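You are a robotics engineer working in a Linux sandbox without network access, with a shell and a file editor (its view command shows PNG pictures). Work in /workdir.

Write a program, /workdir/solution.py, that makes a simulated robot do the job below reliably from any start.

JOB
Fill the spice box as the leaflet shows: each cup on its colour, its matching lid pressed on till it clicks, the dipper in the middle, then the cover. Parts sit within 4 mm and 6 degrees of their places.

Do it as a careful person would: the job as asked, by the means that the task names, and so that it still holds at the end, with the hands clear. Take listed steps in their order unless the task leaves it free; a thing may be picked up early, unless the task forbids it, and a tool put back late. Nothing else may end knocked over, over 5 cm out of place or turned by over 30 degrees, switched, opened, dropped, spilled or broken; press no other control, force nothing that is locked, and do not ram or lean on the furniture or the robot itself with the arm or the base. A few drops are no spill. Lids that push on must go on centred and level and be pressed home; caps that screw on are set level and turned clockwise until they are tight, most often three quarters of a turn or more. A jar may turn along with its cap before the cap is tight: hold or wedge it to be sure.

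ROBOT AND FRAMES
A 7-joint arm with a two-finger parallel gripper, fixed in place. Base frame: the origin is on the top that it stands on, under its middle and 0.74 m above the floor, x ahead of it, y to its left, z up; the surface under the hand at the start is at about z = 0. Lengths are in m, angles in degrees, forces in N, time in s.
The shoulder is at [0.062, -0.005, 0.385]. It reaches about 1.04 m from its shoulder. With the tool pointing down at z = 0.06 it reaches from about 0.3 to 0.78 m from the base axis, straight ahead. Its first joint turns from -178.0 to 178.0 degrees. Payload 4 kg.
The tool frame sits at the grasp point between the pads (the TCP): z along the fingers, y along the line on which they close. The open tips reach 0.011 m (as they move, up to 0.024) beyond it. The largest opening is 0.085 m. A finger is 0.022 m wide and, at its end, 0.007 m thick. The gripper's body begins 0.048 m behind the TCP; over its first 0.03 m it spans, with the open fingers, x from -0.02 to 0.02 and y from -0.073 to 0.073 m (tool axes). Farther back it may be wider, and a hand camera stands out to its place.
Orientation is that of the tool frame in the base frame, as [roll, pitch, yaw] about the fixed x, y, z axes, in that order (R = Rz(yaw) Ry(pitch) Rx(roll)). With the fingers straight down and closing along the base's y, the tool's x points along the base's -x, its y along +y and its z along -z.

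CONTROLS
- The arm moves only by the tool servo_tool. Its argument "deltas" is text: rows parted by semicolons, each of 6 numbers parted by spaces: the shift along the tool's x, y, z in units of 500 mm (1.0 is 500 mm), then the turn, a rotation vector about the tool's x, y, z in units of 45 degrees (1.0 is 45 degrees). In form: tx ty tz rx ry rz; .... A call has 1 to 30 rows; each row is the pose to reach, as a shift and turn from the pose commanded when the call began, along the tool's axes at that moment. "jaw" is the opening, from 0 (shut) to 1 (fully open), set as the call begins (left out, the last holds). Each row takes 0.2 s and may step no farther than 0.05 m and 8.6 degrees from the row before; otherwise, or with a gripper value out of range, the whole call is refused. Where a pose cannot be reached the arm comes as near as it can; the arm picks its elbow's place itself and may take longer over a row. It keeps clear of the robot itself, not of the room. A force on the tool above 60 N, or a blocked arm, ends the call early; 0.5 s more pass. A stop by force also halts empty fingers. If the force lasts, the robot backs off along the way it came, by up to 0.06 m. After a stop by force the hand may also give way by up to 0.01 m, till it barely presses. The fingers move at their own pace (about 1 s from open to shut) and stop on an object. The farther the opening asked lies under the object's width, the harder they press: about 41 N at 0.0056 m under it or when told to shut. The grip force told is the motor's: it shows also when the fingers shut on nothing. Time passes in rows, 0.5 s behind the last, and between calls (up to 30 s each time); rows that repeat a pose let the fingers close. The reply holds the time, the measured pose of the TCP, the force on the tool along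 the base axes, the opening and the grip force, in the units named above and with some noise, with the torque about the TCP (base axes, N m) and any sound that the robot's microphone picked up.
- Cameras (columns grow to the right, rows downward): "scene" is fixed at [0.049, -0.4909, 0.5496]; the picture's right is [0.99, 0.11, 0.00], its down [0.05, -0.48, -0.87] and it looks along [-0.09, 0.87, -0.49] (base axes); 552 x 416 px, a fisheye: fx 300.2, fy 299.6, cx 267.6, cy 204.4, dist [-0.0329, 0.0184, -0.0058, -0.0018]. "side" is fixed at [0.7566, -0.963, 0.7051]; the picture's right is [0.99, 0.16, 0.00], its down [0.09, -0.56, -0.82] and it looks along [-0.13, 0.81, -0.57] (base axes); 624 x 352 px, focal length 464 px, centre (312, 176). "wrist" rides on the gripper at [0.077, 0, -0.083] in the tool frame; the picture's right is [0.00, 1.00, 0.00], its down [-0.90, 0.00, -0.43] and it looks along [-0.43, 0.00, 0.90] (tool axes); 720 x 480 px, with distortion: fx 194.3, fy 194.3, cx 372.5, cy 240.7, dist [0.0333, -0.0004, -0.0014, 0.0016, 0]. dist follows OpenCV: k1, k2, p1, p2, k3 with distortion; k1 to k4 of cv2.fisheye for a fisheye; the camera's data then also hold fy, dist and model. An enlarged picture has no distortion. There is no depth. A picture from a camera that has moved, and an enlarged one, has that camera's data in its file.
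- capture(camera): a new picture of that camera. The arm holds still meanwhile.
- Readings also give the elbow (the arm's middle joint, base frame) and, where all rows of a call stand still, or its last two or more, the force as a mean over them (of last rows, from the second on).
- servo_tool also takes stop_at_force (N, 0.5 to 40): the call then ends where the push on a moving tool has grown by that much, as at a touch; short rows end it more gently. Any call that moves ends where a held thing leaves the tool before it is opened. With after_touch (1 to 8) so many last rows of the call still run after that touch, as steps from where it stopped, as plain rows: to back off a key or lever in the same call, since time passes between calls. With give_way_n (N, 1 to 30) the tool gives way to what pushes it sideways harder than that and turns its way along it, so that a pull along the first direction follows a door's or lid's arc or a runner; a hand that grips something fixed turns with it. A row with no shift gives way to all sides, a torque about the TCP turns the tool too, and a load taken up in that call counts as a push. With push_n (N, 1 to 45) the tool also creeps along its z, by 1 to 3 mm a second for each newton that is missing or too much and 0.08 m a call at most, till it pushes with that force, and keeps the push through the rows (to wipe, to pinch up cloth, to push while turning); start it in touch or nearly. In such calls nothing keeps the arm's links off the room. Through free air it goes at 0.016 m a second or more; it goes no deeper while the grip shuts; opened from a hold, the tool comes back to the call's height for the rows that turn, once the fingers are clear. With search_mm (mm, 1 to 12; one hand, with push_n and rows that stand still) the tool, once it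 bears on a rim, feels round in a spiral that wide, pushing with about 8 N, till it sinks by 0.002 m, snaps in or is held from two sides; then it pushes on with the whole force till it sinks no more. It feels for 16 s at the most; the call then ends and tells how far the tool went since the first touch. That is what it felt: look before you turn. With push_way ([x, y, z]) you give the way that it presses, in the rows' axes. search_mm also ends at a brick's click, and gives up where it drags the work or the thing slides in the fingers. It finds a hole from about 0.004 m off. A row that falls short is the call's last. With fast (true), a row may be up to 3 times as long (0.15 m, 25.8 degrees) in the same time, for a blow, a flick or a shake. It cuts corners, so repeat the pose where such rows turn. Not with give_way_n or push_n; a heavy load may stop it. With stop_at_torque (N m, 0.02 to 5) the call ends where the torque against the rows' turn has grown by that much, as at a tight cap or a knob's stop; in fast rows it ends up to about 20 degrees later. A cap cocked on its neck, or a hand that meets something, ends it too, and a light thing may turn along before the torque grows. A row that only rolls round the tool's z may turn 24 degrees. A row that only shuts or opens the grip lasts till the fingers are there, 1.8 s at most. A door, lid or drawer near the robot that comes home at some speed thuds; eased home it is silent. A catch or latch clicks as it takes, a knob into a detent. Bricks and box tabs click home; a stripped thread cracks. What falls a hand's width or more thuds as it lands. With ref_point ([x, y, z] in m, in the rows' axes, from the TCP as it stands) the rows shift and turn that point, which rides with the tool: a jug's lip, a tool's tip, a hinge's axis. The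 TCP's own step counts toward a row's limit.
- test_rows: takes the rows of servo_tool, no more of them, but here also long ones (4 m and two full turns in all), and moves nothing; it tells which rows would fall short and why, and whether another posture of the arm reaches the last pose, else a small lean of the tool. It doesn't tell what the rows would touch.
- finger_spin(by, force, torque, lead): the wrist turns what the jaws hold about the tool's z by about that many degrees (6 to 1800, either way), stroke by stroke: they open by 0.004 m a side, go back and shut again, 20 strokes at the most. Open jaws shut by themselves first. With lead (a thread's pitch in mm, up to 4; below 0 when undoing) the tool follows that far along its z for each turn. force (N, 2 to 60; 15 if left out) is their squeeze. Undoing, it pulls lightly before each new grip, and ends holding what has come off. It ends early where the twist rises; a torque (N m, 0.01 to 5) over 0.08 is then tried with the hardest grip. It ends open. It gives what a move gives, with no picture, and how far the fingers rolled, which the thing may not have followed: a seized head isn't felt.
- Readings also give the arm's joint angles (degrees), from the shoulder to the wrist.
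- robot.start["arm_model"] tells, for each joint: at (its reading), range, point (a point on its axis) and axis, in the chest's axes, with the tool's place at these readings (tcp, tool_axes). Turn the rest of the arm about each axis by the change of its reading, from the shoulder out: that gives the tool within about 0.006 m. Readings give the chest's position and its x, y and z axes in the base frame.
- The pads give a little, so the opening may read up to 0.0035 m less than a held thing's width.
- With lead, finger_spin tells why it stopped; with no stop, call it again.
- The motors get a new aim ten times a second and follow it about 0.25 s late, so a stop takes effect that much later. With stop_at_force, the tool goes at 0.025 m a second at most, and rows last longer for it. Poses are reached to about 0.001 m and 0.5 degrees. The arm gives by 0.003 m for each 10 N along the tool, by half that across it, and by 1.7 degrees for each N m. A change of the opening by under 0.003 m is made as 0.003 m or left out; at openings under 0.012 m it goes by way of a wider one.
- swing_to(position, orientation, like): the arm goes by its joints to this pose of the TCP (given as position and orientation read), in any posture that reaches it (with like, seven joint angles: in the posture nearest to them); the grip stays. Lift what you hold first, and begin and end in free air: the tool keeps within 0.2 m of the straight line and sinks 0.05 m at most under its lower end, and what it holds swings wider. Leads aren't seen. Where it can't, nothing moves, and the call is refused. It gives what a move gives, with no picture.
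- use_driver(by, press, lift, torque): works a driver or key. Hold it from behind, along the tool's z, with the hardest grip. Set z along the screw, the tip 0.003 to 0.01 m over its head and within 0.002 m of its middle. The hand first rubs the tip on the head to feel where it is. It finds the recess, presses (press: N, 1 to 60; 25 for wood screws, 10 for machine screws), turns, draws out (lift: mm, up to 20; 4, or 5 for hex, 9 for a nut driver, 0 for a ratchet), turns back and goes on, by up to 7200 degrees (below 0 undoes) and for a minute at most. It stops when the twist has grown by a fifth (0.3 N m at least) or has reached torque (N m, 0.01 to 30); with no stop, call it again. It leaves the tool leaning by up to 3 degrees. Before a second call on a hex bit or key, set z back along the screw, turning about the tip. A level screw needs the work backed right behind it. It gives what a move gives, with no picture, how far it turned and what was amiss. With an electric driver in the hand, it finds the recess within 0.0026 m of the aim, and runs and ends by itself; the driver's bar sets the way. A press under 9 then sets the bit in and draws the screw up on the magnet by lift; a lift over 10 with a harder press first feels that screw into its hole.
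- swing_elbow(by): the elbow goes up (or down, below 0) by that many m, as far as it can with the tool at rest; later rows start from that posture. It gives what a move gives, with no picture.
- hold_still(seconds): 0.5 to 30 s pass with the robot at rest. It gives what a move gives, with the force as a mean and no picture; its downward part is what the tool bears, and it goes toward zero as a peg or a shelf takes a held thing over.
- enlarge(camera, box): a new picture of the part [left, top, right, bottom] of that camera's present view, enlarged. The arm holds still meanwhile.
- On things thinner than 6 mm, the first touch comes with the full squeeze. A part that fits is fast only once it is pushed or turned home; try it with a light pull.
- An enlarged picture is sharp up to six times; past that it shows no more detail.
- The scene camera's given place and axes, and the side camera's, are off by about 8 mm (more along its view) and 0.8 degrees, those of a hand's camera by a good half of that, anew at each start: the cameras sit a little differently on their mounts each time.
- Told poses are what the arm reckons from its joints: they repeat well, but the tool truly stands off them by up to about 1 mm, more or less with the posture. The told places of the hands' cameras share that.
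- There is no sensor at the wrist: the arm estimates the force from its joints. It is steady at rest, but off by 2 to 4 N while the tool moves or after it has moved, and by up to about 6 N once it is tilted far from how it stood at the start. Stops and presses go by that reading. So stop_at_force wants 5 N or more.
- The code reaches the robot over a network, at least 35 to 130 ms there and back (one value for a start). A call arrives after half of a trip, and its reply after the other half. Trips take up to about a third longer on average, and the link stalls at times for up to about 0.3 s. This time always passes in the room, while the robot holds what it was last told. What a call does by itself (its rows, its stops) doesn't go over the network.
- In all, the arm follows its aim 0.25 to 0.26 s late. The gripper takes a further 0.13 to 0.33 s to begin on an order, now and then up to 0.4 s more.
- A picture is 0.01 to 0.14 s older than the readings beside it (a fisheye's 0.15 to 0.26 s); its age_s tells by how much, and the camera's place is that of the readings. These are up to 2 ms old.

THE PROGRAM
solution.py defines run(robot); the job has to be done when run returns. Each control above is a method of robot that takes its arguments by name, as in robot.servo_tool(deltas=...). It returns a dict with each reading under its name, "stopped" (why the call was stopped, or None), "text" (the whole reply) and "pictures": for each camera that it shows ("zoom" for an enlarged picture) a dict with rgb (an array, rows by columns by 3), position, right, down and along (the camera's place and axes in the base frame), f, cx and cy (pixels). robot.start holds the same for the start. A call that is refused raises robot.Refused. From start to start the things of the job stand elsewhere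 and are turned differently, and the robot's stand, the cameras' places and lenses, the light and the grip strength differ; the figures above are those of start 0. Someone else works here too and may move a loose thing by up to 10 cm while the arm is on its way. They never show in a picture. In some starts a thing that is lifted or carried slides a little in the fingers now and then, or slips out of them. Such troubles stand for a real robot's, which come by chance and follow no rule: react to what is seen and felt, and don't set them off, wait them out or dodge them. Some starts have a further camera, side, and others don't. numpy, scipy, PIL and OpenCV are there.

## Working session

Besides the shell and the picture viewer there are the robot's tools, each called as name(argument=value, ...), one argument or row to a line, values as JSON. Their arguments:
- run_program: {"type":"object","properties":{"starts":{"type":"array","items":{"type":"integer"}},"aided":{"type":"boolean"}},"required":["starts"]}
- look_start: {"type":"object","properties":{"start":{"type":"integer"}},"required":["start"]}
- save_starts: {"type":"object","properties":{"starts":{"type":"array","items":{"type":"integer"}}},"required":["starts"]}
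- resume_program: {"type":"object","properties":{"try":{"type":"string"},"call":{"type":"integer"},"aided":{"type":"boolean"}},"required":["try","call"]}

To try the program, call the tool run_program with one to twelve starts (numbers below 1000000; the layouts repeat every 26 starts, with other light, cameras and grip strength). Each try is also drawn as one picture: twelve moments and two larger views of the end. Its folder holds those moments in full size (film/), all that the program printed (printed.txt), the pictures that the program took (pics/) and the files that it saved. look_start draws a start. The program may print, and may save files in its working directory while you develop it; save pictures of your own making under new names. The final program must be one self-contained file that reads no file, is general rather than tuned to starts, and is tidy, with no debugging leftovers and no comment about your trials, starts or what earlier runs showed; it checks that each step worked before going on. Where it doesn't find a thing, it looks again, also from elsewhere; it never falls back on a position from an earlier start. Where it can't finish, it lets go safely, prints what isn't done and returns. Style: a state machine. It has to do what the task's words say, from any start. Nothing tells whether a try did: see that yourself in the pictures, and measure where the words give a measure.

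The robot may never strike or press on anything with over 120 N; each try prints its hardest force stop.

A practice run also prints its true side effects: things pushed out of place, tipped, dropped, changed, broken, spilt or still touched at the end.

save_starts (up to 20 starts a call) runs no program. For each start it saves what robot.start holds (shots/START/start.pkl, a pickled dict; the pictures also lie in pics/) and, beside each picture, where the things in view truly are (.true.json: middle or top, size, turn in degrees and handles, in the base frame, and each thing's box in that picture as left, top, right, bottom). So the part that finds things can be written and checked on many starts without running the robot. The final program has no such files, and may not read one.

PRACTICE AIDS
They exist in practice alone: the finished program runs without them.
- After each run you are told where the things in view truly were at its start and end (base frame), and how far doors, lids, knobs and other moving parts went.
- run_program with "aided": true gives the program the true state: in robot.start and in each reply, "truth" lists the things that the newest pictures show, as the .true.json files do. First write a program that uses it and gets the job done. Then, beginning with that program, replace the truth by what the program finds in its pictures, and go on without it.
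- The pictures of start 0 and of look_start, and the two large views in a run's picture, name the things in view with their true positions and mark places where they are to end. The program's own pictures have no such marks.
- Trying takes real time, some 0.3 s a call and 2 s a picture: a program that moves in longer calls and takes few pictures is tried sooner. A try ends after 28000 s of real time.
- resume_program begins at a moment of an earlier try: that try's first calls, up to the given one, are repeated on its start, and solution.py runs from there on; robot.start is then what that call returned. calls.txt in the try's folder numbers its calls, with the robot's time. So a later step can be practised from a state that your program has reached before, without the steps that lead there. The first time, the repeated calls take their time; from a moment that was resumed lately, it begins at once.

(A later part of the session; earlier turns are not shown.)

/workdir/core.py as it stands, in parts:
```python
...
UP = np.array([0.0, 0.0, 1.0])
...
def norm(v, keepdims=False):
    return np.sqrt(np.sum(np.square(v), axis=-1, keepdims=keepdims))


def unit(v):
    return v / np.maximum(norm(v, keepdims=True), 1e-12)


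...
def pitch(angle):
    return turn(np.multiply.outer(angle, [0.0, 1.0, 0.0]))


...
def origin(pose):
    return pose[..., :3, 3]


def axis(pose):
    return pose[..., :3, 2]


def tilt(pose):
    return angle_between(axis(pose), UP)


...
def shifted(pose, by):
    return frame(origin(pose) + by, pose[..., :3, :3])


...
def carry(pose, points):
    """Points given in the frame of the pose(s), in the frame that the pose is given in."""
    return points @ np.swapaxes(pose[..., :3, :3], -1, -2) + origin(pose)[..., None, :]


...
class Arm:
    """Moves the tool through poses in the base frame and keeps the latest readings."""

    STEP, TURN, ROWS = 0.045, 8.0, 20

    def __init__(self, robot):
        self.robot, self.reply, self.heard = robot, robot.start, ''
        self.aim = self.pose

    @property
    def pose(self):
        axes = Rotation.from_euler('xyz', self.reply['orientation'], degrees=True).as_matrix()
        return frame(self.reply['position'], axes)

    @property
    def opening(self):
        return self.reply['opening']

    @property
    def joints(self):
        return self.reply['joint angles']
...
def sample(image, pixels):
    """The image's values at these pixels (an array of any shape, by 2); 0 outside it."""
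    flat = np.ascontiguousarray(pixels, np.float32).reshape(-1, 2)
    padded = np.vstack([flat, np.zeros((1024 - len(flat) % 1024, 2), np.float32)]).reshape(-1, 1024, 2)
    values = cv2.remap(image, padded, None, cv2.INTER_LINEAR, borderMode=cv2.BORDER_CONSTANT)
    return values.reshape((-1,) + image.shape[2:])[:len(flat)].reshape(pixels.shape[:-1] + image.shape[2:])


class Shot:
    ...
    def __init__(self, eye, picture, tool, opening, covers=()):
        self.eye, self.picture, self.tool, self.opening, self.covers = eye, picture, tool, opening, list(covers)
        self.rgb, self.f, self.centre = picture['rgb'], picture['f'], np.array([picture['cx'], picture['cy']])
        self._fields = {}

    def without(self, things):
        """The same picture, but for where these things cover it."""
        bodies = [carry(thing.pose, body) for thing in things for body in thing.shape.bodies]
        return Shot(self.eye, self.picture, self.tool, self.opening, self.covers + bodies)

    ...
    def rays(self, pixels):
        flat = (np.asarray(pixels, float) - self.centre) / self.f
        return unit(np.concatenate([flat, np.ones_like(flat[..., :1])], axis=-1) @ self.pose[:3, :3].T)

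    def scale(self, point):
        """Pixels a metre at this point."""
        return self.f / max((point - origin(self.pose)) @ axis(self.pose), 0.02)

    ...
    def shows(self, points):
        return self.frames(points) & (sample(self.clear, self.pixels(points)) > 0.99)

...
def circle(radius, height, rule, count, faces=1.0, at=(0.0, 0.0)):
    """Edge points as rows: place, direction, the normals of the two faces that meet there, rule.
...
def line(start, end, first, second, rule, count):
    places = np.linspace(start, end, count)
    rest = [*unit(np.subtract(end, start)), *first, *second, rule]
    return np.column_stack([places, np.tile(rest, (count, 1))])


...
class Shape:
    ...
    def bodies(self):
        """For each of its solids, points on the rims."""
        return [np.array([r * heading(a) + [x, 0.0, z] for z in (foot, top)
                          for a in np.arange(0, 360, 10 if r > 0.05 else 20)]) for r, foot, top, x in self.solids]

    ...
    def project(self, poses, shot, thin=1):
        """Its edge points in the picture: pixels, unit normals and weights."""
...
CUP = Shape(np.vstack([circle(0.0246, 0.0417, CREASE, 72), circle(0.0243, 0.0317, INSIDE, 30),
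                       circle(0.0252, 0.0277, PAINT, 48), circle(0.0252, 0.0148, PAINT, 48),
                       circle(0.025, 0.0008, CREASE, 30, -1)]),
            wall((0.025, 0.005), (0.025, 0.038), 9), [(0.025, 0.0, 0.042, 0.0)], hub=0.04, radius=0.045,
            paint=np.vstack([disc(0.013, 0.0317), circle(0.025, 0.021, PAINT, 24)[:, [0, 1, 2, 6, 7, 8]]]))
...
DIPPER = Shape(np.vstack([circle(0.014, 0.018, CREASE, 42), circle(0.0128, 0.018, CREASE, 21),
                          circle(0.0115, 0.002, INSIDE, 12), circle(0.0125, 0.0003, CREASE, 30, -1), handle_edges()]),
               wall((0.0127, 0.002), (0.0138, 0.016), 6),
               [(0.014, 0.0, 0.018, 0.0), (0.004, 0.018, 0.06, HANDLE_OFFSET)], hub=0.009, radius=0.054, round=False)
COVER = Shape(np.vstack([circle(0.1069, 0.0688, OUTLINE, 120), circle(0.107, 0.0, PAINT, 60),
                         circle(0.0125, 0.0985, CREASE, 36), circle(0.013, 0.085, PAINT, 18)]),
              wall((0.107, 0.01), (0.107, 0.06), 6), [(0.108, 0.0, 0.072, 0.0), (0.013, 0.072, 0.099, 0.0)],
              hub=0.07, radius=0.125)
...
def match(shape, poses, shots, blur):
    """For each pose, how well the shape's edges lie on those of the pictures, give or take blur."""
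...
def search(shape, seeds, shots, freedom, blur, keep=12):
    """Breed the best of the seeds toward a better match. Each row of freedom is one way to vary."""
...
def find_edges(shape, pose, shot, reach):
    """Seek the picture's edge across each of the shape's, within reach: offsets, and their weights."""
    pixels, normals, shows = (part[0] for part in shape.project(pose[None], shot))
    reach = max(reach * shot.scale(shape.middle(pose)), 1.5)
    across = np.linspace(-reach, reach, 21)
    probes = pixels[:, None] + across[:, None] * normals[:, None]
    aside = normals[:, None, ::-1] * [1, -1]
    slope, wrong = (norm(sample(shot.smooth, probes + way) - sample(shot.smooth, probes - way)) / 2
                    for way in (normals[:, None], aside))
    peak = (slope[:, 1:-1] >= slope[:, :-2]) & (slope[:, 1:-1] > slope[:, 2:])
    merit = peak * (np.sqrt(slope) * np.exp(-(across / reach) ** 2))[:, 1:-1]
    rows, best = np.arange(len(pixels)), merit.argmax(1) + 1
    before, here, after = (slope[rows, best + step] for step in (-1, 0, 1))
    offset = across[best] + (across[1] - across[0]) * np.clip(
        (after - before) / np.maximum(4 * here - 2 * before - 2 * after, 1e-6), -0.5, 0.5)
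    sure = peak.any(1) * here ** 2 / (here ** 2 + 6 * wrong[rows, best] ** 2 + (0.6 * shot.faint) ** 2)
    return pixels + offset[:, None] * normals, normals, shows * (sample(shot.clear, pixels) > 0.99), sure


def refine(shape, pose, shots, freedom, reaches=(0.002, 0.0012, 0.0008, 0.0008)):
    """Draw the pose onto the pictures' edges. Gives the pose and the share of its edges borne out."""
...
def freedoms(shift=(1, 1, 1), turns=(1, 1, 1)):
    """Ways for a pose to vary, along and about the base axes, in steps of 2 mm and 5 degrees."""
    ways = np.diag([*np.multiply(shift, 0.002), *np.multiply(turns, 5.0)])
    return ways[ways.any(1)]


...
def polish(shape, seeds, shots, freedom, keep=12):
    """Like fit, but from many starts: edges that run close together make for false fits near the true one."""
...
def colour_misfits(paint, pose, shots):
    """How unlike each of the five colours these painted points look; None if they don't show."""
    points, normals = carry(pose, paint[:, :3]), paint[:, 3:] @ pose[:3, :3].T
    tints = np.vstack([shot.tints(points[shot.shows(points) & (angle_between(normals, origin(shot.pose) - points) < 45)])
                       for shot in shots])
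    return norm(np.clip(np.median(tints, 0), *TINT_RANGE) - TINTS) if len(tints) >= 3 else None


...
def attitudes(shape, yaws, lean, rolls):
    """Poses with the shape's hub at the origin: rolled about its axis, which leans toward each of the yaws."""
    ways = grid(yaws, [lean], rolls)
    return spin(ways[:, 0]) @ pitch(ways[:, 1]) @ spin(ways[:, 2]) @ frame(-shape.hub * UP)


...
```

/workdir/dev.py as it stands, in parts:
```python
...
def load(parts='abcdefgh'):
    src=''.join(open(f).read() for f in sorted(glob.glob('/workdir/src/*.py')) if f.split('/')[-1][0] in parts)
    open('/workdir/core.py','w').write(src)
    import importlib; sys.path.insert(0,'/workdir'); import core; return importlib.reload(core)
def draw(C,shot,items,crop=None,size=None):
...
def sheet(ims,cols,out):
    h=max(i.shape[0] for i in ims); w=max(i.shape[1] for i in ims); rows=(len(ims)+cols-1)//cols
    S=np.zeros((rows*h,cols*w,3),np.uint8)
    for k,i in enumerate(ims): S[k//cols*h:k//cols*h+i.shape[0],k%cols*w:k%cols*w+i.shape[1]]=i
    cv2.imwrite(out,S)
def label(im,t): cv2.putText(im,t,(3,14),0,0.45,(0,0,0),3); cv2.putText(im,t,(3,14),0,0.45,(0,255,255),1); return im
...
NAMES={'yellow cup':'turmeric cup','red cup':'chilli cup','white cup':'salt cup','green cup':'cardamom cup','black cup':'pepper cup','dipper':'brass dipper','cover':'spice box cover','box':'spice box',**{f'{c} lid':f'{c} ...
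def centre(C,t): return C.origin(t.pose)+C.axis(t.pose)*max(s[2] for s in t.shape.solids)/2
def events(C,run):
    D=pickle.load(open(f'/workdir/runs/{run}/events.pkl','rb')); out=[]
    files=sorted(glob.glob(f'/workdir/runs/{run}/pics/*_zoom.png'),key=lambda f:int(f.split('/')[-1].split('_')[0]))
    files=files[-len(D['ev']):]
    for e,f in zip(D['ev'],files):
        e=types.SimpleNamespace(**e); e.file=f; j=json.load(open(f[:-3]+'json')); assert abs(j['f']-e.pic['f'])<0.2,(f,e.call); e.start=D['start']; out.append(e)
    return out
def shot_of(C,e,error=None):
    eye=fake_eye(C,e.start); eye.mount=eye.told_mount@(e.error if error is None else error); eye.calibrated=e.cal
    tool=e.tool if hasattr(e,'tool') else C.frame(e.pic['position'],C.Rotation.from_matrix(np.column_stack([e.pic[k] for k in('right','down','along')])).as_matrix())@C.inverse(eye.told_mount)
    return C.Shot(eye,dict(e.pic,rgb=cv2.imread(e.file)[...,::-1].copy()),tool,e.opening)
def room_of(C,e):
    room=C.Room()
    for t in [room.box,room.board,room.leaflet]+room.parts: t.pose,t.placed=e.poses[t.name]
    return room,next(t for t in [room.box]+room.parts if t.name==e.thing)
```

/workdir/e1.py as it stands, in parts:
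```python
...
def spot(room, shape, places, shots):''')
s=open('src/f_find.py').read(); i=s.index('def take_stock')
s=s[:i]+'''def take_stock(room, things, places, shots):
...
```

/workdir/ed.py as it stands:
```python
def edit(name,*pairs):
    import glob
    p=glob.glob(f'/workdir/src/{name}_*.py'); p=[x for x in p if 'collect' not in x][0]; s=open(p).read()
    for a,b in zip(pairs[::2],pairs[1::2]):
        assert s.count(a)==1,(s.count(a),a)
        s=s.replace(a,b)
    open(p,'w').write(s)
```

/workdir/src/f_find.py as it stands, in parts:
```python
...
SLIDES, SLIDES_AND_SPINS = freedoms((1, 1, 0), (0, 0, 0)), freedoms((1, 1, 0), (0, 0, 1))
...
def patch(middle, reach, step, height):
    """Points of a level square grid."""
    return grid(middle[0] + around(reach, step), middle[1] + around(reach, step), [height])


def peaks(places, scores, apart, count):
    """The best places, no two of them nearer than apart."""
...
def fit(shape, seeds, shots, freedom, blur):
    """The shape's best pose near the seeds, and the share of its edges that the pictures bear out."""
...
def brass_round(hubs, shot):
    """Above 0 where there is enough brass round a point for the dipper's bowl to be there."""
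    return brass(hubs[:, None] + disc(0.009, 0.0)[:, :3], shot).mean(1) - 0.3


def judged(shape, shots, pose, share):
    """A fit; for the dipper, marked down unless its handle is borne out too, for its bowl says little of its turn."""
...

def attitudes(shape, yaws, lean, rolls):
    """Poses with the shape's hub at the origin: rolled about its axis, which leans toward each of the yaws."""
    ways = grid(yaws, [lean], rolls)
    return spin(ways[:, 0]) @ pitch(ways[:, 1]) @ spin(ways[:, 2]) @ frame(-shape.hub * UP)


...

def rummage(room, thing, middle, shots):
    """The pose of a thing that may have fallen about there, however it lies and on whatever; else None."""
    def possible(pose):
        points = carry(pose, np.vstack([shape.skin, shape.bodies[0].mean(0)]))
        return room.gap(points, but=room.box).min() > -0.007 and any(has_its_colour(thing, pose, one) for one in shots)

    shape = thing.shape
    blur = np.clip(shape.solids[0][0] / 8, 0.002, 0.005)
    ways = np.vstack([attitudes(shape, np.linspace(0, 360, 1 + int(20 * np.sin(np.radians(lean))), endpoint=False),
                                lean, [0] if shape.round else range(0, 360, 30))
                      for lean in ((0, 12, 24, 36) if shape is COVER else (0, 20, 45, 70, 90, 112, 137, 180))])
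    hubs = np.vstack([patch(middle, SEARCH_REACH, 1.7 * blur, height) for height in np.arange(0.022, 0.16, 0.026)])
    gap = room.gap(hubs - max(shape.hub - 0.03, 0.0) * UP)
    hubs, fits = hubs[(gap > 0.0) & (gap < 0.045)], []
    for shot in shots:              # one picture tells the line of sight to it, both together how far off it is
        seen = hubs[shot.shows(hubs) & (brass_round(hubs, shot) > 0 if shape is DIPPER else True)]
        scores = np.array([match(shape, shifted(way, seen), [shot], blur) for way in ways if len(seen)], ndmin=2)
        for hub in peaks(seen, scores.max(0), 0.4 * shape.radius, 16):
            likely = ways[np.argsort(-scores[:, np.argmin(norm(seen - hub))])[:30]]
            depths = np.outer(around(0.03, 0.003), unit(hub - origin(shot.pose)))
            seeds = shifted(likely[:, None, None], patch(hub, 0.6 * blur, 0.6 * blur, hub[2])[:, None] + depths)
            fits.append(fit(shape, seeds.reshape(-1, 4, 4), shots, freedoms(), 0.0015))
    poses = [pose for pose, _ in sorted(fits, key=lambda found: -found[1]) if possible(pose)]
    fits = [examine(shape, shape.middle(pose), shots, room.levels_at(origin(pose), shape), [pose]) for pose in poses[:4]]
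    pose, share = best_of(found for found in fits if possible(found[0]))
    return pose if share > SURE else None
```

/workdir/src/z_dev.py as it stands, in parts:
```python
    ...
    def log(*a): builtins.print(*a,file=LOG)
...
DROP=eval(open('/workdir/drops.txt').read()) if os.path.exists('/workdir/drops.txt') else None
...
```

```bash
cd /workdir; cat > tl.py <<'E'
import re,sys,numpy as np
num=lambda s:np.array([float(x) for x in re.findall(r'-?\d+\.?\d*',s)])
for run in sys.argv[1:]:
    out=[]; thing=None; call=0; truth=None
    for l in open(f'runs/{run}/log.txt'):
        m=re.match(r'#(\d+) \S+ t=\S+ (\w+) \[(.*)\]',l)
        if m: call,state,thing=int(m[1]),m[2],m[3]; continue
        if l.startswith('DROP'): out.append('\n  DROP '+thing+':'); last=thing
        elif 'rummage' in l:
            a,b=l.split('truth'); t=num(b)
            if thing!=last: out.append('\n  ('+thing+')'); last=thing
            if len(t)<5: out.append('r?'); continue
            if 'None' in a: out.append('-')
            else:
                d=np.linalg.norm(num(a)[:3]-t[:3]*1000); out.append(f'#{call}'+('R' if d<40 else 'FP')+f'(t{t[3]:.0f} z{t[2]*1000:.0f})')
        elif l.startswith('PRINT') and 'forced' not in l and 'Not done' not in l:
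            w=l.split(': ',1)[1]; out.append({'it is not wh':'lost','there is no ':'nogrip','the jaws did':'jaws','the fingers ':'touch','it does not ':'nosit'}.get(w[:12],w[:20].strip())+f'@{call}')
        elif re.search(r'goal \[',l): out.append('CHK')
        else: last=locals().get('last')
    print(run,' '.join(out))
E
python3 tl.py 018_start1 018_start10 018_start11 018_start14 018_start16 018_start17 | cut -c1-260
```

```text
018_start1 
  DROP yellow cup: #39R(t0 z45) CHK 
  DROP red cup: #58FP(t90 z37) lost@62 #64FP(t90 z37) lost@68 - #70FP(t90 z37) lost@82 
  DROP white cup: #94R(t0 z57) CHK 
  DROP green cup: - #129FP(t90 z37) lost@141 #143FP(t90 z37) CHK jaws@158 lost@163 
  DROP black cup: #173FP(t0 z21) jaws@181 lost@188 - - #190R(t0 z21) CHK 
  (red cup) #223FP(t90 z37) 
  (green cup) #227FP(t90 z37) lost@233 
  (red cup) - #235FP(t90 z37) lost@247 - #249FP(t90 z37) lost@260 lost@266 
  (green cup) #268FP(t90 z37) CHK 
  (red cup) #278FP(t90 z37) lost@287 #289FP(t90 z37) lost@295 #297FP(t90 z37) lost@305 #307FP(t90 z37) lost@314 #316FP(t90 z37) lost@322 #324FP(t90 z37) lost@331
018_start10 
  DROP yellow cup: #40R(t0 z57) CHK 
  DROP red cup: #88FP(t18 z27) lost@92 #94FP(t18 z27) lost@98 #100FP(t18 z27) nogrip@110 jaws@112 lost@117 
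  (white cup) #119FP(t0 z33) 
  DROP green cup: #146FP(t180 z33) lost@150 #153FP(t180 z33) jaws@161 lost@166 
  DROP black cup: #176R(t5 z55) CHK 
  (green cup) #197FP(t180 z33) nogrip@209 nogrip@215 nogrip@221 lost@221 
  (white cup) #223FP(t0 z33) 
  DROP white cup: #235FP(t0 z33) lost@240 #243FP(t0 z33) lost@247 lost@251 
  (green cup) #253R(t124 z56) CHK 
  (white cup) #291FP(t0 z33) lost@301 
  (red cup) #303FP(t90 z37) lost@309 #311FP(t90 z37) lost@319 nogrip@328 jaws@332 lost@339 - - #342FP(t90 z37) 
  (white cup) - - #354FP(t0 z33) lost@368 
  (red cup) #370FP(t90 z37) lost@374 - - #376FP(t90 z37) lost@391
018_start11 
  DROP yellow cup: #38R(t0 z57) it bears 6 mm too hi@73 CHK 
  DROP red cup: #96FP(t117 z31) nogrip@106 lost@109 - #111FP(t117 z31) nogrip@125 
  DROP white cup: #133FP(t32 z42) nogrip@143 nogrip@149 nogrip@155 
  DROP green cup: #165R(t0 z45) CHK 
  DROP black cup: #179R(t7 z56) CHK lost@202 
  (red cup) - #204FP(t117 z31) lost@214 #216FP(t117 z31) lost@224 nogrip@232 jaws@236 nogrip@247 #247FP(t117 z31) nogrip@257 lost@259 - #261FP(t117 z31) lost@272 lost@276 
  (white cup) #278FP(t32 z42) lost@289 #291FP(t32 z42) lost@295 
  (red cup) #297FP(t117 z31) 
  (white cup) #303FP(t32 z42) lost@311 
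  (red cup) #313FP(t117 z31) lost@320 #322FP(t117 z31) nogrip@333
018_start14 
  DROP yellow cup: #40R(t0 z57) CHK 
  DROP red cup: #88R(t0 z57) CHK 
  DROP white cup: #135R(t0 z33) CHK 
  DROP green cup: #163FP(t0 z21) nogrip@174 lost@176 #178FP(t0 z21) lost@182 
  DROP black cup: - - #194FP(t83 z60) lost@207 - #210FP(t83 z60) lost@220 - #222R(t83 z60) lost@231 
  (green cup) - #234FP(t0 z21) 
  (black cup) #244FP(t83 z60) lost@250 
  (green cup) - #252FP(t0 z21) lost@264 #266FP(t0 z21) lost@275 lost@279 
  (black cup) - - #281FP(t83 z60) lost@296 #300FP(t83 z60) lost@307 
  (green cup) - - - #309FP(t0 z21) 
  (black cup) - #328FP(t83 z60) lost@336 
  (green cup) - #339FP(t0 z21) lost@351 #353FP(t0 z21) lost@362 lost@366 
  (black cup) - - - #368FP(t83 z60) lost@390 #393FP(t83 z60) lost@397 
  (green cup) #399FP(t0 z21) 
  (black cup) #404R(t83 z60) lost@408 
  (green cup) - - #410FP(t0 z21) lost@424 - #426FP(t0 z21) lost@435
018_start16 
  DROP yellow cup: - - - #39FP(t90 z37) lost@58 #60FP(t90 z37) nosit@69 lost@73 
  DROP red cup: #86FP(t90 z37) lost@90 - #92FP(t90 z37) lost@104 - - #106FP(t90 z37) lost@120 jaws@126 lost@131 
  (white cup) #133R(t0 z33) 
  DROP white cup: #145FP(t90 z37) lost@151 
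  DROP green cup: #164R(t21 z28) CHK 
  DROP black cup: #195FP(t0 z33) lost@200 - #202FP(t0 z33) lost@214 #216R(t0 z33) CHK 
  (yellow cup) #238FP(t90 z37) 
  (red cup) - #242FP(t90 z37) 
  (white cup) #253FP(t90 z37) lost@260 
  (yellow cup) #262FP(t90 z37) lost@270 #272FP(t90 z37) lost@278 lost@282 
  (red cup) #284FP(t90 z37) lost@291 #293FP(t90 z37) lost@300 lost@304 
  (white cup) #306FP(t90 z37) lost@312 #314FP(t90 z37) lost@320 
  (yellow cup) #322FP(t90 z37) 
  (red cup) #327FP(t90 z37) 
  (white cup) #334FP(t90 z37) lost@341 
  (yellow cup) #343FP(t90 z37) lost@347 #349FP(t90 z37) lost@356 lost@360 
  (red cup) - #362FP(t90 z37) lost@375 #377FP(t90 z37) lost@384 lost@388 
  (white cup) #390FP(t90 z37) lost@396 #398FP(t90 z37) lost@407 
  (yellow cup) #409FP(t90 z37) 
  (red cup) #414FP(t90 z37) 
  (white cup) #419FP(t90 z37) lost@425 
  (yellow cup) #427FP(t90 z37) nogrip@438 lost@440
018_start17 
  DROP yellow cup: - - #41FP(t90 z37) jaws@59 lost@64 - - #66FP(t90 z37) lost@82 
  DROP red cup: #96R(t0 z33) CHK 
  DROP white cup: #124R(t5 z56) CHK 
  DROP green cup: #154FP(t90 z37) lost@163 #165FP(t90 z37) nogrip@175 lost@177 
  DROP black cup: #192R(t29 z54) CHK 
  (yellow cup) #212FP(t90 z37) 
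  (green cup) #216FP(t90 z37) lost@225 
  (yellow cup) #227FP(t90 z37) lost@235 #237FP(t90 z37) lost@244 lost@249 
  (green cup) #251FP(t90 z37) nogrip@261 lost@263 
  (yellow cup) #265FP(t90 z37) 
  (green cup) #270FP(t90 z37) lost@278 
  (yellow cup) #280FP(t90 z37) lost@285 #288FP(t90 z37) lost@294 lost@299 
  (green cup) #301FP(t90 z37) nogrip@311 lost@313 
  (yellow cup) #315FP(t90 z37) 
  (green cup) #321FP(t90 z37) lost@331 
  (yellow cup) #334FP(t90 z37) lost@341 #343FP(t90 z37) lost@348
```

```bash
cd /workdir; cat t36.py; python3 t36.py 018_start1 59,61,65,67 
```

```text
from dev import *
C=load(); ims=[]
run,calls=sys.argv[1],[int(x) for x in sys.argv[2].split(',')]
ev=events(C,run)
for e in ev:
    if e.call in calls:
        s=shot_of(C,e); room,th=room_of(C,e); im=draw(C,s,[(t.shape,t.pose,(255,0,255)) for t in room.known() if '-n' not in sys.argv])
        t=e.truth.get(NAMES[th.name])
        if t: cv2.circle(im,tuple(int(x) for x in s.pixels(np.array(t['centre']))),30,(0,255,0),1)
        ims.append(label(im,f'{run} {e.call} {e.state} {e.thing}'))
sheet(ims,2,'v/a.png')Traceback (most recent call last):
  File "/workdir/t36.py", line 11, in <module>
    sheet(ims,2,'v/a.png')
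    ~~~~~^^^^^^^^^^^^^^^^^
  File "/workdir/dev.py", line 18, in sheet
    h=max(i.shape[0] for i in ims); w=max(i.shape[1] for i in ims); rows=(len(ims)+cols-1)//cols
ValueError: max() iterable argument is empty
```

```bash
cd /workdir; python3 t36.py 018_start1 60,62,66,68 -n && echo ok
```

```text
ok
```

View /workdir/v/a.png

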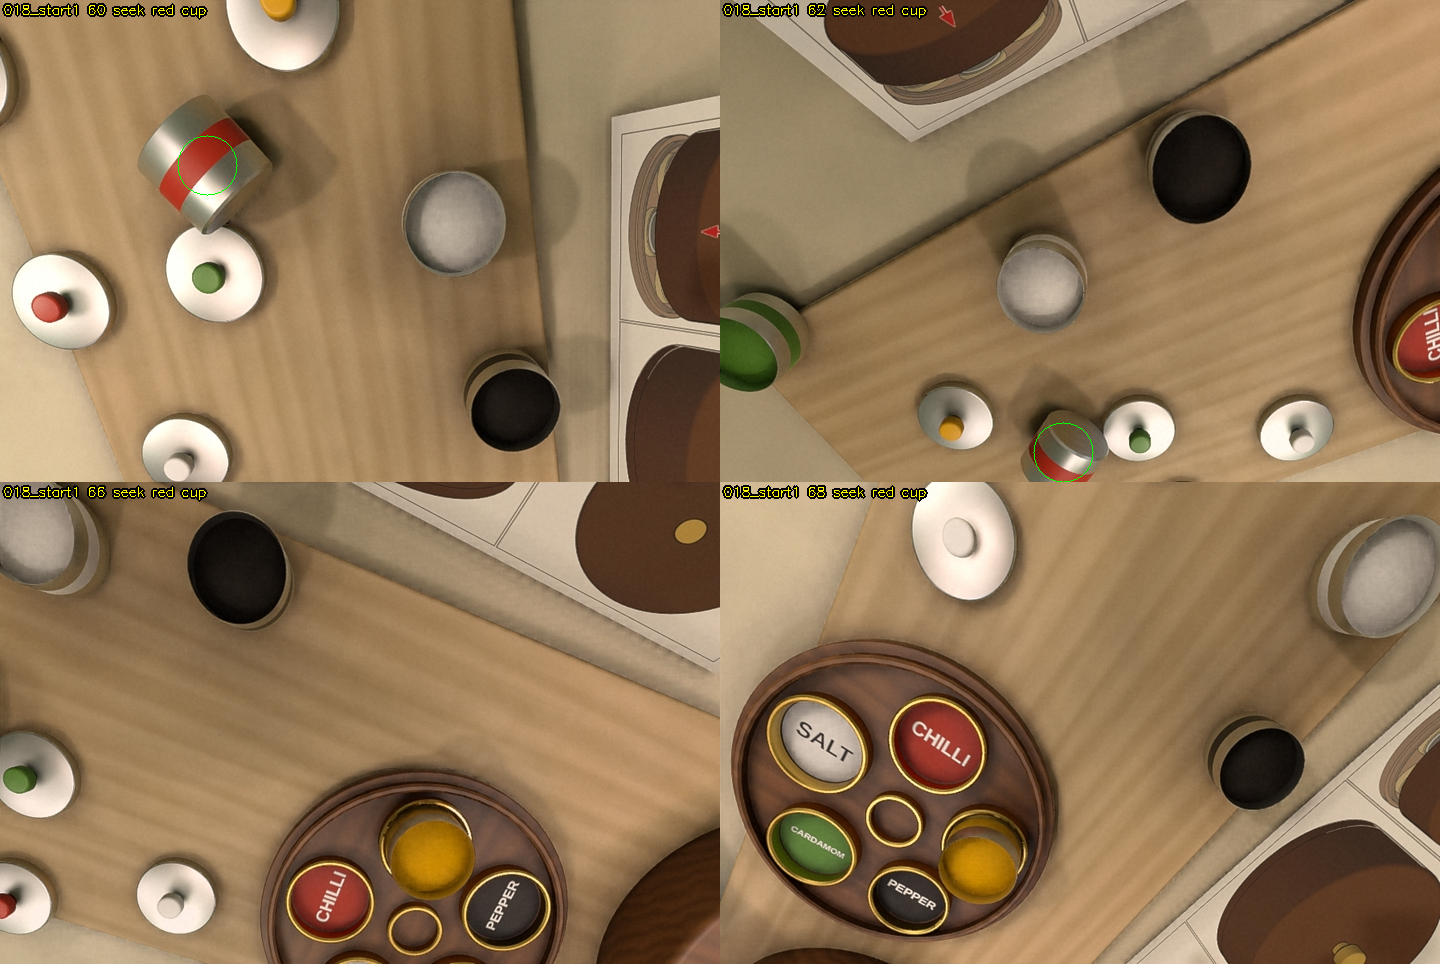

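```bash
cd /workdir; nproc; cat > sk.py <<'E'
from dev import *
import os
def seeks(C,pattern='018_*'):
    """groups of seek pictures, with the truth that holds after them"""
    for run in sorted(os.path.basename(r) for r in glob.glob('runs/'+pattern)):
        ev=events(C,run); i=0
        while i<len(ev)-1:
            a,b=ev[i],ev[i+1]
            if a.state==b.state=='seek' and a.thing==b.thing:
                yield run,a,b,b.truth.get(NAMES[b.thing]); i+=2
            else: i+=1
def true_pose(C,shape,t,shots):
    h=max(s[2] for s in shape.solids)/2
    ways=C.attitudes(shape,np.arange(0,360,8) if 3<t['tilt']<177 else [0],t['tilt'],[0] if shape.round else range(0,360,10))
    seeds=C.shifted(ways,np.array(t['centre'])-C.origin(ways)-h*C.axis(ways))
    return C.polish(shape,seeds,shots,C.freedoms(),6)
E
cat > t38.py <<'E'
from sk import *
C=load(); seen=set(); ims=[]
for run,a,b,t in seeks(C):
    if not t or t['tilt']<25: continue
    room,th=room_of(C,b); key=(run,th.name,tuple(np.round(t['centre'],2)))
    if key in seen: continue
    shots=[s for s in (shot_of(C,a),shot_of(C,b)) if s.shows(np.array(t['centre'])+0.03*np.vstack([np.eye(3),-np.eye(3)])).all()]
    if not shots: continue
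    seen.add(key); pose,share=true_pose(C,th.shape,t,shots); th.pose=pose
    mis=C.colour_misfits(th.shape.paint,pose,shots)
    print(run,b.call,th.name,t['tilt'],len(shots),'share %.2f tilt %.0f err'%(share,C.tilt(pose)),((centre(C,th)-t['centre'])*1000).round(0),None if mis is None else mis.round(2))
    ims.append(label(draw(C,shots[0],[(th.shape,pose,(255,0,255))],crop=(np.array(t['centre']),0.05),size=240),f'{run[9:]} {b.call} {share:.2f}'))
sheet(ims,6,'v/a.png')
E
python3 t38.py
```

```text
2
018_start1 62 red cup 90 1 share 0.65 tilt 91 err [-1. -0.  0.] [0.77 0.08 0.83 1.2  0.98]
018_start1 135 green cup 90 1 share 0.67 tilt 90 err [ 0.  3. -1.] [0.64 1.2  0.85 0.11 0.91]
018_start10 150 green cup 180 2 share 0.54 tilt 180 err [-1.  0. -2.] None
018_start10 258 green cup 124 2 share 0.67 tilt 124 err [-1. -0.  0.] [0.77 1.33 1.01 0.16 0.96]
018_start10 354 red cup 90 2 share 0.77 tilt 90 err [-0.  1. -1.] [0.82 0.13 0.8  1.24 1.01]
018_start11 100 red cup 117 1 share 0.58 tilt 117 err [ 1.  0. -1.] [0.79 0.3  0.99 1.13 0.86]
018_start11 137 white cup 32 2 share 0.72 tilt 33 err [0. 1. 1.] [0.81 0.73 0.34 0.71 0.52]
018_start14 199 black cup 83 2 share 0.71 tilt 83 err [-0.  1.  1.] [1.15 0.99 0.85 0.83 0.08]
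018_start16 43 yellow cup 90 2 share 0.69 tilt 91 err [ 1. -1.  0.] [0.17 0.81 0.86 0.62 0.99]
018_start16 90 red cup 90 2 share 0.69 tilt 91 err [-0. -0.  1.] [0.8  0.11 0.88 1.17 0.89]
018_start16 151 white cup 90 2 share 0.74 tilt 90 err [ 0. -0. -0.] [0.85 0.84 0.06 0.83 0.8 ]
018_start16 248 red cup 90 2 share 0.69 tilt 91 err [-0.  0.  0.] [0.8  0.17 0.91 1.16 0.87]
018_start17 45 yellow cup 90 2 share 0.70 tilt 91 err [ 0.  0. -0.] [0.13 0.78 0.87 0.69 1.03]
018_start17 160 green cup 90 2 share 0.65 tilt 91 err [0. 0. 0.] [0.86 1.32 1.1  0.28 0.86]
018_start17 196 black cup 29 2 share 0.78 tilt 30 err [ 0.  1. -1.] [1.04 0.87 0.88 0.8  0.13]
018_start20 101 red cup 152 2 share 0.71 tilt 153 err [ 1. -0. -1.] [0.62 0.31 0.91 1.16 1.1 ]
018_start20 225 black cup 90 2 share 0.71 tilt 91 err [-0.  1. -1.] [1.12 0.94 0.85 0.83 0.01]
018_start22 214 black cup 90 2 share 0.67 tilt 91 err [ 1. -0.  0.] [1.14 0.99 0.85 0.81 0.07]
018_start4 46 yellow cup 180 1 share 0.73 tilt 180 err [-1.  1. -4.] None
018_start4 91 red cup 117 2 share 0.64 tilt 118 err [-1.  1.  0.] [0.75 0.26 0.96 1.13 0.9 ]
018_start4 203 black cup 72 2 share 0.75 tilt 73 err [-1. -0.  0.] [1.16 1.   0.85 0.82 0.09]
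018_start4 265 yellow cup 90 2 share 0.71 tilt 91 err [-0.  0.  1.] [0.06 0.85 0.83 0.73 1.14]
018_start9 46 yellow cup 32 2 share 0.76 tilt 33 err [-2.  0.  0.] [0.08 0.77 0.86 0.73 1.07]
018_start9 120 yellow cup 180 2 share 0.68 tilt 179 err [-1.  0. -2.] None
018_start9 151 white cup 90 2 share 0.65 tilt 90 err [-1. -0. -1.] [0.82 0.81 0.03 0.85 0.85]
```

View /workdir/v/a.png

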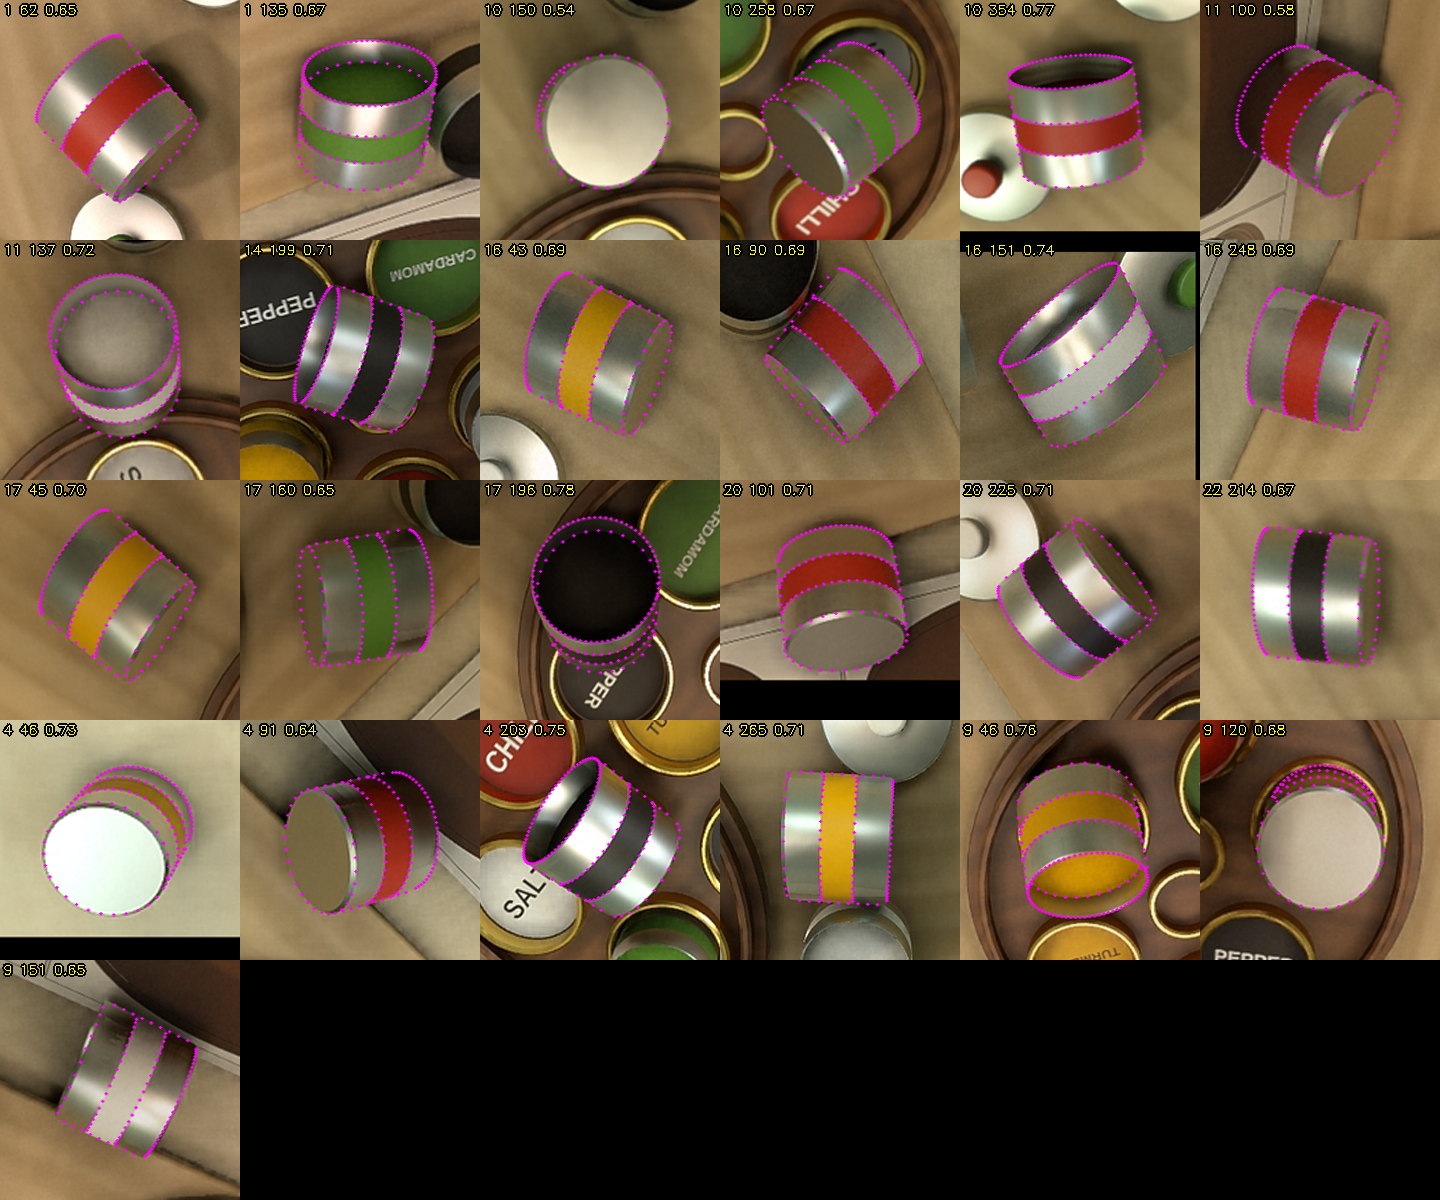

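```bash
cd /workdir; cp -r src src_018; python3 - <<'E'
from ed import edit
edit('c', """    @property
    def pose(self):
        return self.tool @ self.eye.mount
""", """    def besides(self, things):
        \"\"\"The same picture, but for the edges that these things account for.\"\"\"
        shot, known = self.without([]), np.zeros_like(self.edges)
        for thing in things:
            pixels, normals, shows = (part[0] for part in thing.shape.project(thing.pose[None], self))
            apart = norm(pixels - np.roll(pixels, 1, 0), keepdims=True)
            dash = 0.6 * np.minimum(apart, np.roll(apart, -1, 0)) * normals[:, ::-1] * [1, -1]
            for index in np.flatnonzero((shows > 0.1) & (norm(pixels) < 1500) & (norm(dash) < 100)):
                (x, y), ends = normals[index].tolist(), np.rint(pixels[index] + [dash[index], -dash[index]])
                cv2.line(known, *ends.astype(int).tolist(), (x * x - y * y, 2 * x * y),
                         1 + int(0.004 * self.scale(thing.middle)))
        shot.novelty = np.clip(1.7 - 2 * np.sum(known * unit(self.edges), -1), 0.0, 1.0)
        shot.edges = self.edges * shot.novelty[..., None]
        return shot

    @property
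    def pose(self):
        return self.tool @ self.eye.mount
""", """        self._fields = {}
""", """        self.novelty, self._fields = np.ones(self.rgb.shape[:2], np.float32), {}
""")
edit('d', """    return pixels + offset[:, None] * normals, normals, shows * (sample(shot.clear, pixels) > 0.99), sure
""", """    found = pixels + offset[:, None] * normals
    return found, normals, shows * (sample(shot.clear, pixels) > 0.99), sure * sample(shot.novelty, found)
""")
s=open('src/f_find.py').read(); i=s.index('def rummage')
s=s[:i]+'''def merit(room, thing, pose, shots):
    """How far each of the pictures bears out the thing in this pose, colour and all; 0 if it can't be there."""
    shape = thing.shape
    if room.gap(carry(pose, np.vstack([shape.skin, shape.bodies[0].mean(0)])), but=room.box).min() < -0.012:
        return 0.0
    misfits = None if thing.colour is None else colour_misfits(shape.paint, pose, shots)
    misfit = 0.0 if thing.colour is None else 0.35 if misfits is None else 2 * misfits[thing.colour] - misfits.min()
    share = min(judged(shape, [shot], *refine(shape, pose, [shot], 0.2 * SLIDES, (0.0008,)))[1] for shot in shots)
    return share - 0.4 * max(misfit - 0.3, 0.0)


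def rummage(room, thing, middle, shot):
    """Poses in which the picture may show a thing that has fallen about there, however it lies; the best first."""
    shape = thing.shape
    blur = np.clip(shape.solids[0][0] / 10, 0.002, 0.005)
    ways = np.vstack([attitudes(shape, np.linspace(0, 360, 1 + int(24 * np.sin(np.radians(lean))), endpoint=False),
                                lean, [0] if shape.round else range(0, 360, 30))
                      for lean in ((0, 12, 24, 36) if shape is COVER else (0, 20, 45, 70, 90, 112, 135, 157, 180))])
    hubs = np.vstack([patch(middle, 0.22, 1.8 * blur, height) for height in np.arange(0.022, 0.16, 0.03)])
    gap = room.gap(hubs - max(shape.hub - 0.03, 0.0) * UP)
    hubs = hubs[(gap > 0.0) & (gap < 0.04) & shot.shows(hubs)]
    hubs = hubs[brass_round(hubs, shot) > 0] if shape is DIPPER else hubs
    if not len(hubs):
        return []
    scores = np.array([match(shape, shifted(way, hubs), [shot], blur) for way in ways])
    sights, leads = unit(hubs - origin(shot.pose)), []
    for sight in peaks(sights, scores.max(0), shape.radius, 10):
        near = np.flatnonzero(norm(sights - sight) < shape.radius)
        way, hub = np.unravel_index(np.argsort(-scores[:, near], axis=None)[:60], (len(ways), len(near)))
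        pose, _ = fit(shape, shifted(ways[way], hubs[near[hub]]), [shot], freedoms((1, 1, 2)), 0.002)
        pose, _ = polish(shape, np.array([pose, *reversals(shape, pose)]), [shot], freedoms())
        leads.append((pose, merit(room, thing, pose, [shot])))
    return sorted(leads, key=lambda lead: -lead[1])
'''
s=s.replace('''def attitudes(''','''def reversals(shape, pose):
    """A cup's outside looks the same end for end."""
    return [pose @ shifted(pitch(180.0), 0.0425 * UP)] if shape is CUP else []


def attitudes(''')
open('src/f_find.py','w').write(s)
E
cat > t39.py <<'E'
from sk import *
from multiprocessing import Pool
C=load()
def cases():
    seen={}
    for run,a,b,t in list(seeks(C))+list(seeks(C,'016_*')):
        for e in (a,b):
            t=e.truth.get(NAMES[e.thing])
            if not t: continue
            key=(run,e.thing,tuple(np.round(t['centre'],2))); s=shot_of(C,e)
            v=s.shows(np.array(t['centre'])+0.02*np.vstack([np.eye(3),-np.eye(3)])).mean()
            kind='pos' if v==1 and t['call']==e.call else 'neg' if v==0 else None
            if kind and seen.get((key,kind),0)<(2 if kind=='pos' else 1):
                seen[key,kind]=seen.get((key,kind),0)+1; yield run,e,t,kind
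def one(c):
    run,e,t,kind=c; room,th=room_of(C,e); s=shot_of(C,e); t0=time.time()
    r=s.rays(np.array([360,240.])); o=C.origin(s.pose); mid=o+r*(0.03-o[2])/r[2]
    L=C.rummage(room,th,mid,s.besides(room.known()+[room.board])); out=[]
    for p,m in L:
        th.pose=p; d=C.norm(s.pixels(centre(C,th))-s.pixels(np.array(t['centre'])))/s.scale(th.middle)
        out.append((d<0.015,m,C.tilt(p),C.norm(centre(C,th)-t['centre'])))
    return run,e.call,e.thing,kind,t['tilt'],out,time.time()-t0
if __name__=='__main__':
    cs=list(cases()); pickle.dump(cs,open('cases.pkl','wb')); print(len(cs),sum(c[3]=='pos' for c in cs))
    with Pool(2) as P: R=P.map(one,cs[::int(sys.argv[1])],1)
    for run,call,name,kind,tl,out,dt in R:
        tr=[o for o in out if o[0]]; fa=[o[1] for o in out if not o[0]]
        good=tr and abs(tr[0][2]-tl)<15 and tr[0][1]>0.5 and max(fa+[0])<0.42
        if (kind=='pos' and not good) or max(fa+[0])>0.42: print(run[:3],run[9:],call,name,kind,'t',tl,'true',[('%.2f t%.0f d%.0f'%(o[1],o[2],o[3]*1000)) for o in tr[:1]],'false %.2f'%max(fa+[0]))
    print('time',np.mean([r[-1] for r in R]))
E
export OMP_NUM_THREADS=1 OPENBLAS_NUM_THREADS=1; timeout 570 python3 t39.py 4
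```

```text
183 152
018 1 41 yellow cup pos t 0 true ['0.33 t180 d23'] false 0.35
018 1 66 red cup neg t 90 true [] false 0.43
018 1 135 green cup pos t 90 true ['0.31 t148 d39'] false 0.39
018 10 123 white cup pos t 0 true ['0.71 t6 d3'] false 0.58
018 10 178 black cup pos t 5 true ['0.00 t35 d37'] false 0.60
018 10 258 green cup pos t 124 true [] false 0.32
018 11 135 white cup pos t 32 true ['0.61 t33 d1'] false 0.51
018 14 165 green cup neg t 0 true [] false 0.47
018 16 41 yellow cup pos t 90 true ['0.67 t90 d1'] false 0.45
018 16 148 white cup pos t 90 true [] false 0.45
018 17 45 yellow cup pos t 90 true [] false 0.47
018 17 126 white cup pos t 5 true ['0.48 t9 d15'] false 0.38
018 2 70 yellow cup pos t 0 true ['0.52 t12 d8'] false 0.47
018 2 129 white cup pos t 0 true ['0.46 t9 d11'] false 0.36
018 2 179 black cup pos t 0 true ['0.60 t18 d4'] false 0.51
018 20 105 red cup neg t 152 true [] false 0.47
018 22 128 white cup pos t 90 true [] false 0.38
018 22 212 black cup pos t 90 true ['0.27 t168 d20'] false 0.38
018 24 163 green cup neg t 0 true [] false 0.43
018 4 54 yellow cup pos t 180 true ['0.53 t174 d8'] false 0.45
018 4 135 white cup pos t 0 true ['0.54 t15 d14'] false 0.53
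018 4 200 black cup pos t 72 true [] false 0.53
018 4 257 black cup neg t 72 true [] false 0.49
018 9 44 yellow cup pos t 32 true ['0.58 t33 d2'] false 0.45
018 9 117 yellow cup pos t 180 true ['0.03 t22 d10'] false 0.56
018 9 149 white cup pos t 90 true [] false 0.37
018 9 327 yellow cup neg t 180 true [] false 0.43
016 18 104 black cup pos t 0 true ['0.63 t28 d9'] false 0.61
016 8 195 dipper pos t 0 true ['0.46 t11 d20'] false 0.26
time 10.715803783872854
```

```bash
cd /workdir; cat > t40.py <<'E'
from sk import *
C=load(); cs=pickle.load(open('cases.pkl','rb')); ims=[]
for a in sys.argv[1:]:
    st,call=a.split(':'); run,e,t,kind=next(c for c in cs if c[0].endswith('_start'+st) and c[1].call==int(call))
    room,th=room_of(C,e); s=shot_of(C,e); r=s.rays(np.array([360,240.])); o=C.origin(s.pose); mid=o+r*(0.03-o[2])/r[2]
    n=s.besides(room.known()+[room.board]); L=C.rummage(room,th,mid,n)
    tp,sh=true_pose(C,th.shape,t,[s]); print(a,'true share %.2f merit %.2f'%(sh,C.merit(room,th,tp,[n])),'match',C.match(th.shape,tp[None],[n],0.0025).round(2),[(round(float(m),2),round(float(C.match(th.shape,p[None],[n],0.0025)[0]),2)) for p,m in L[:5]])
    im=draw(C,s,[(th.shape,p,c) for (p,m),c in zip(L,[(255,0,255),(255,255,0),(255,0,0)])])
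    cv2.circle(im,tuple(int(x) for x in s.pixels(np.array(t['centre']))),40,(0,255,0),1)
    ims+=[label(im,a+' '+th.name),cv2.cvtColor((C.norm(n.edges)*255).astype(np.uint8),cv2.COLOR_GRAY2BGR)]
sheet(ims,2,'v/a.png')
E
python3 t40.py 17:45 4:200 10:178 && echo ok
```

```text
17:45 true share 0.67 merit 0.67 match [0.64] [(0.47, 1.15), (0.45, 1.28), (0.42, 1.09), (0.39, 0.93), (0.38, 0.86)]
4:200 true share 0.73 merit 0.64 match [0.57] [(0.53, 1.0), (0.35, 0.82), (0.33, 0.74), (0.32, 0.71), (0.0, 0.81)]
10:178 true share 0.74 merit 0.57 match [1.27] [(0.6, 1.22), (0.39, 1.11), (0.37, 0.99), (0.19, 0.64), (0.0, 1.14)]
ok
```

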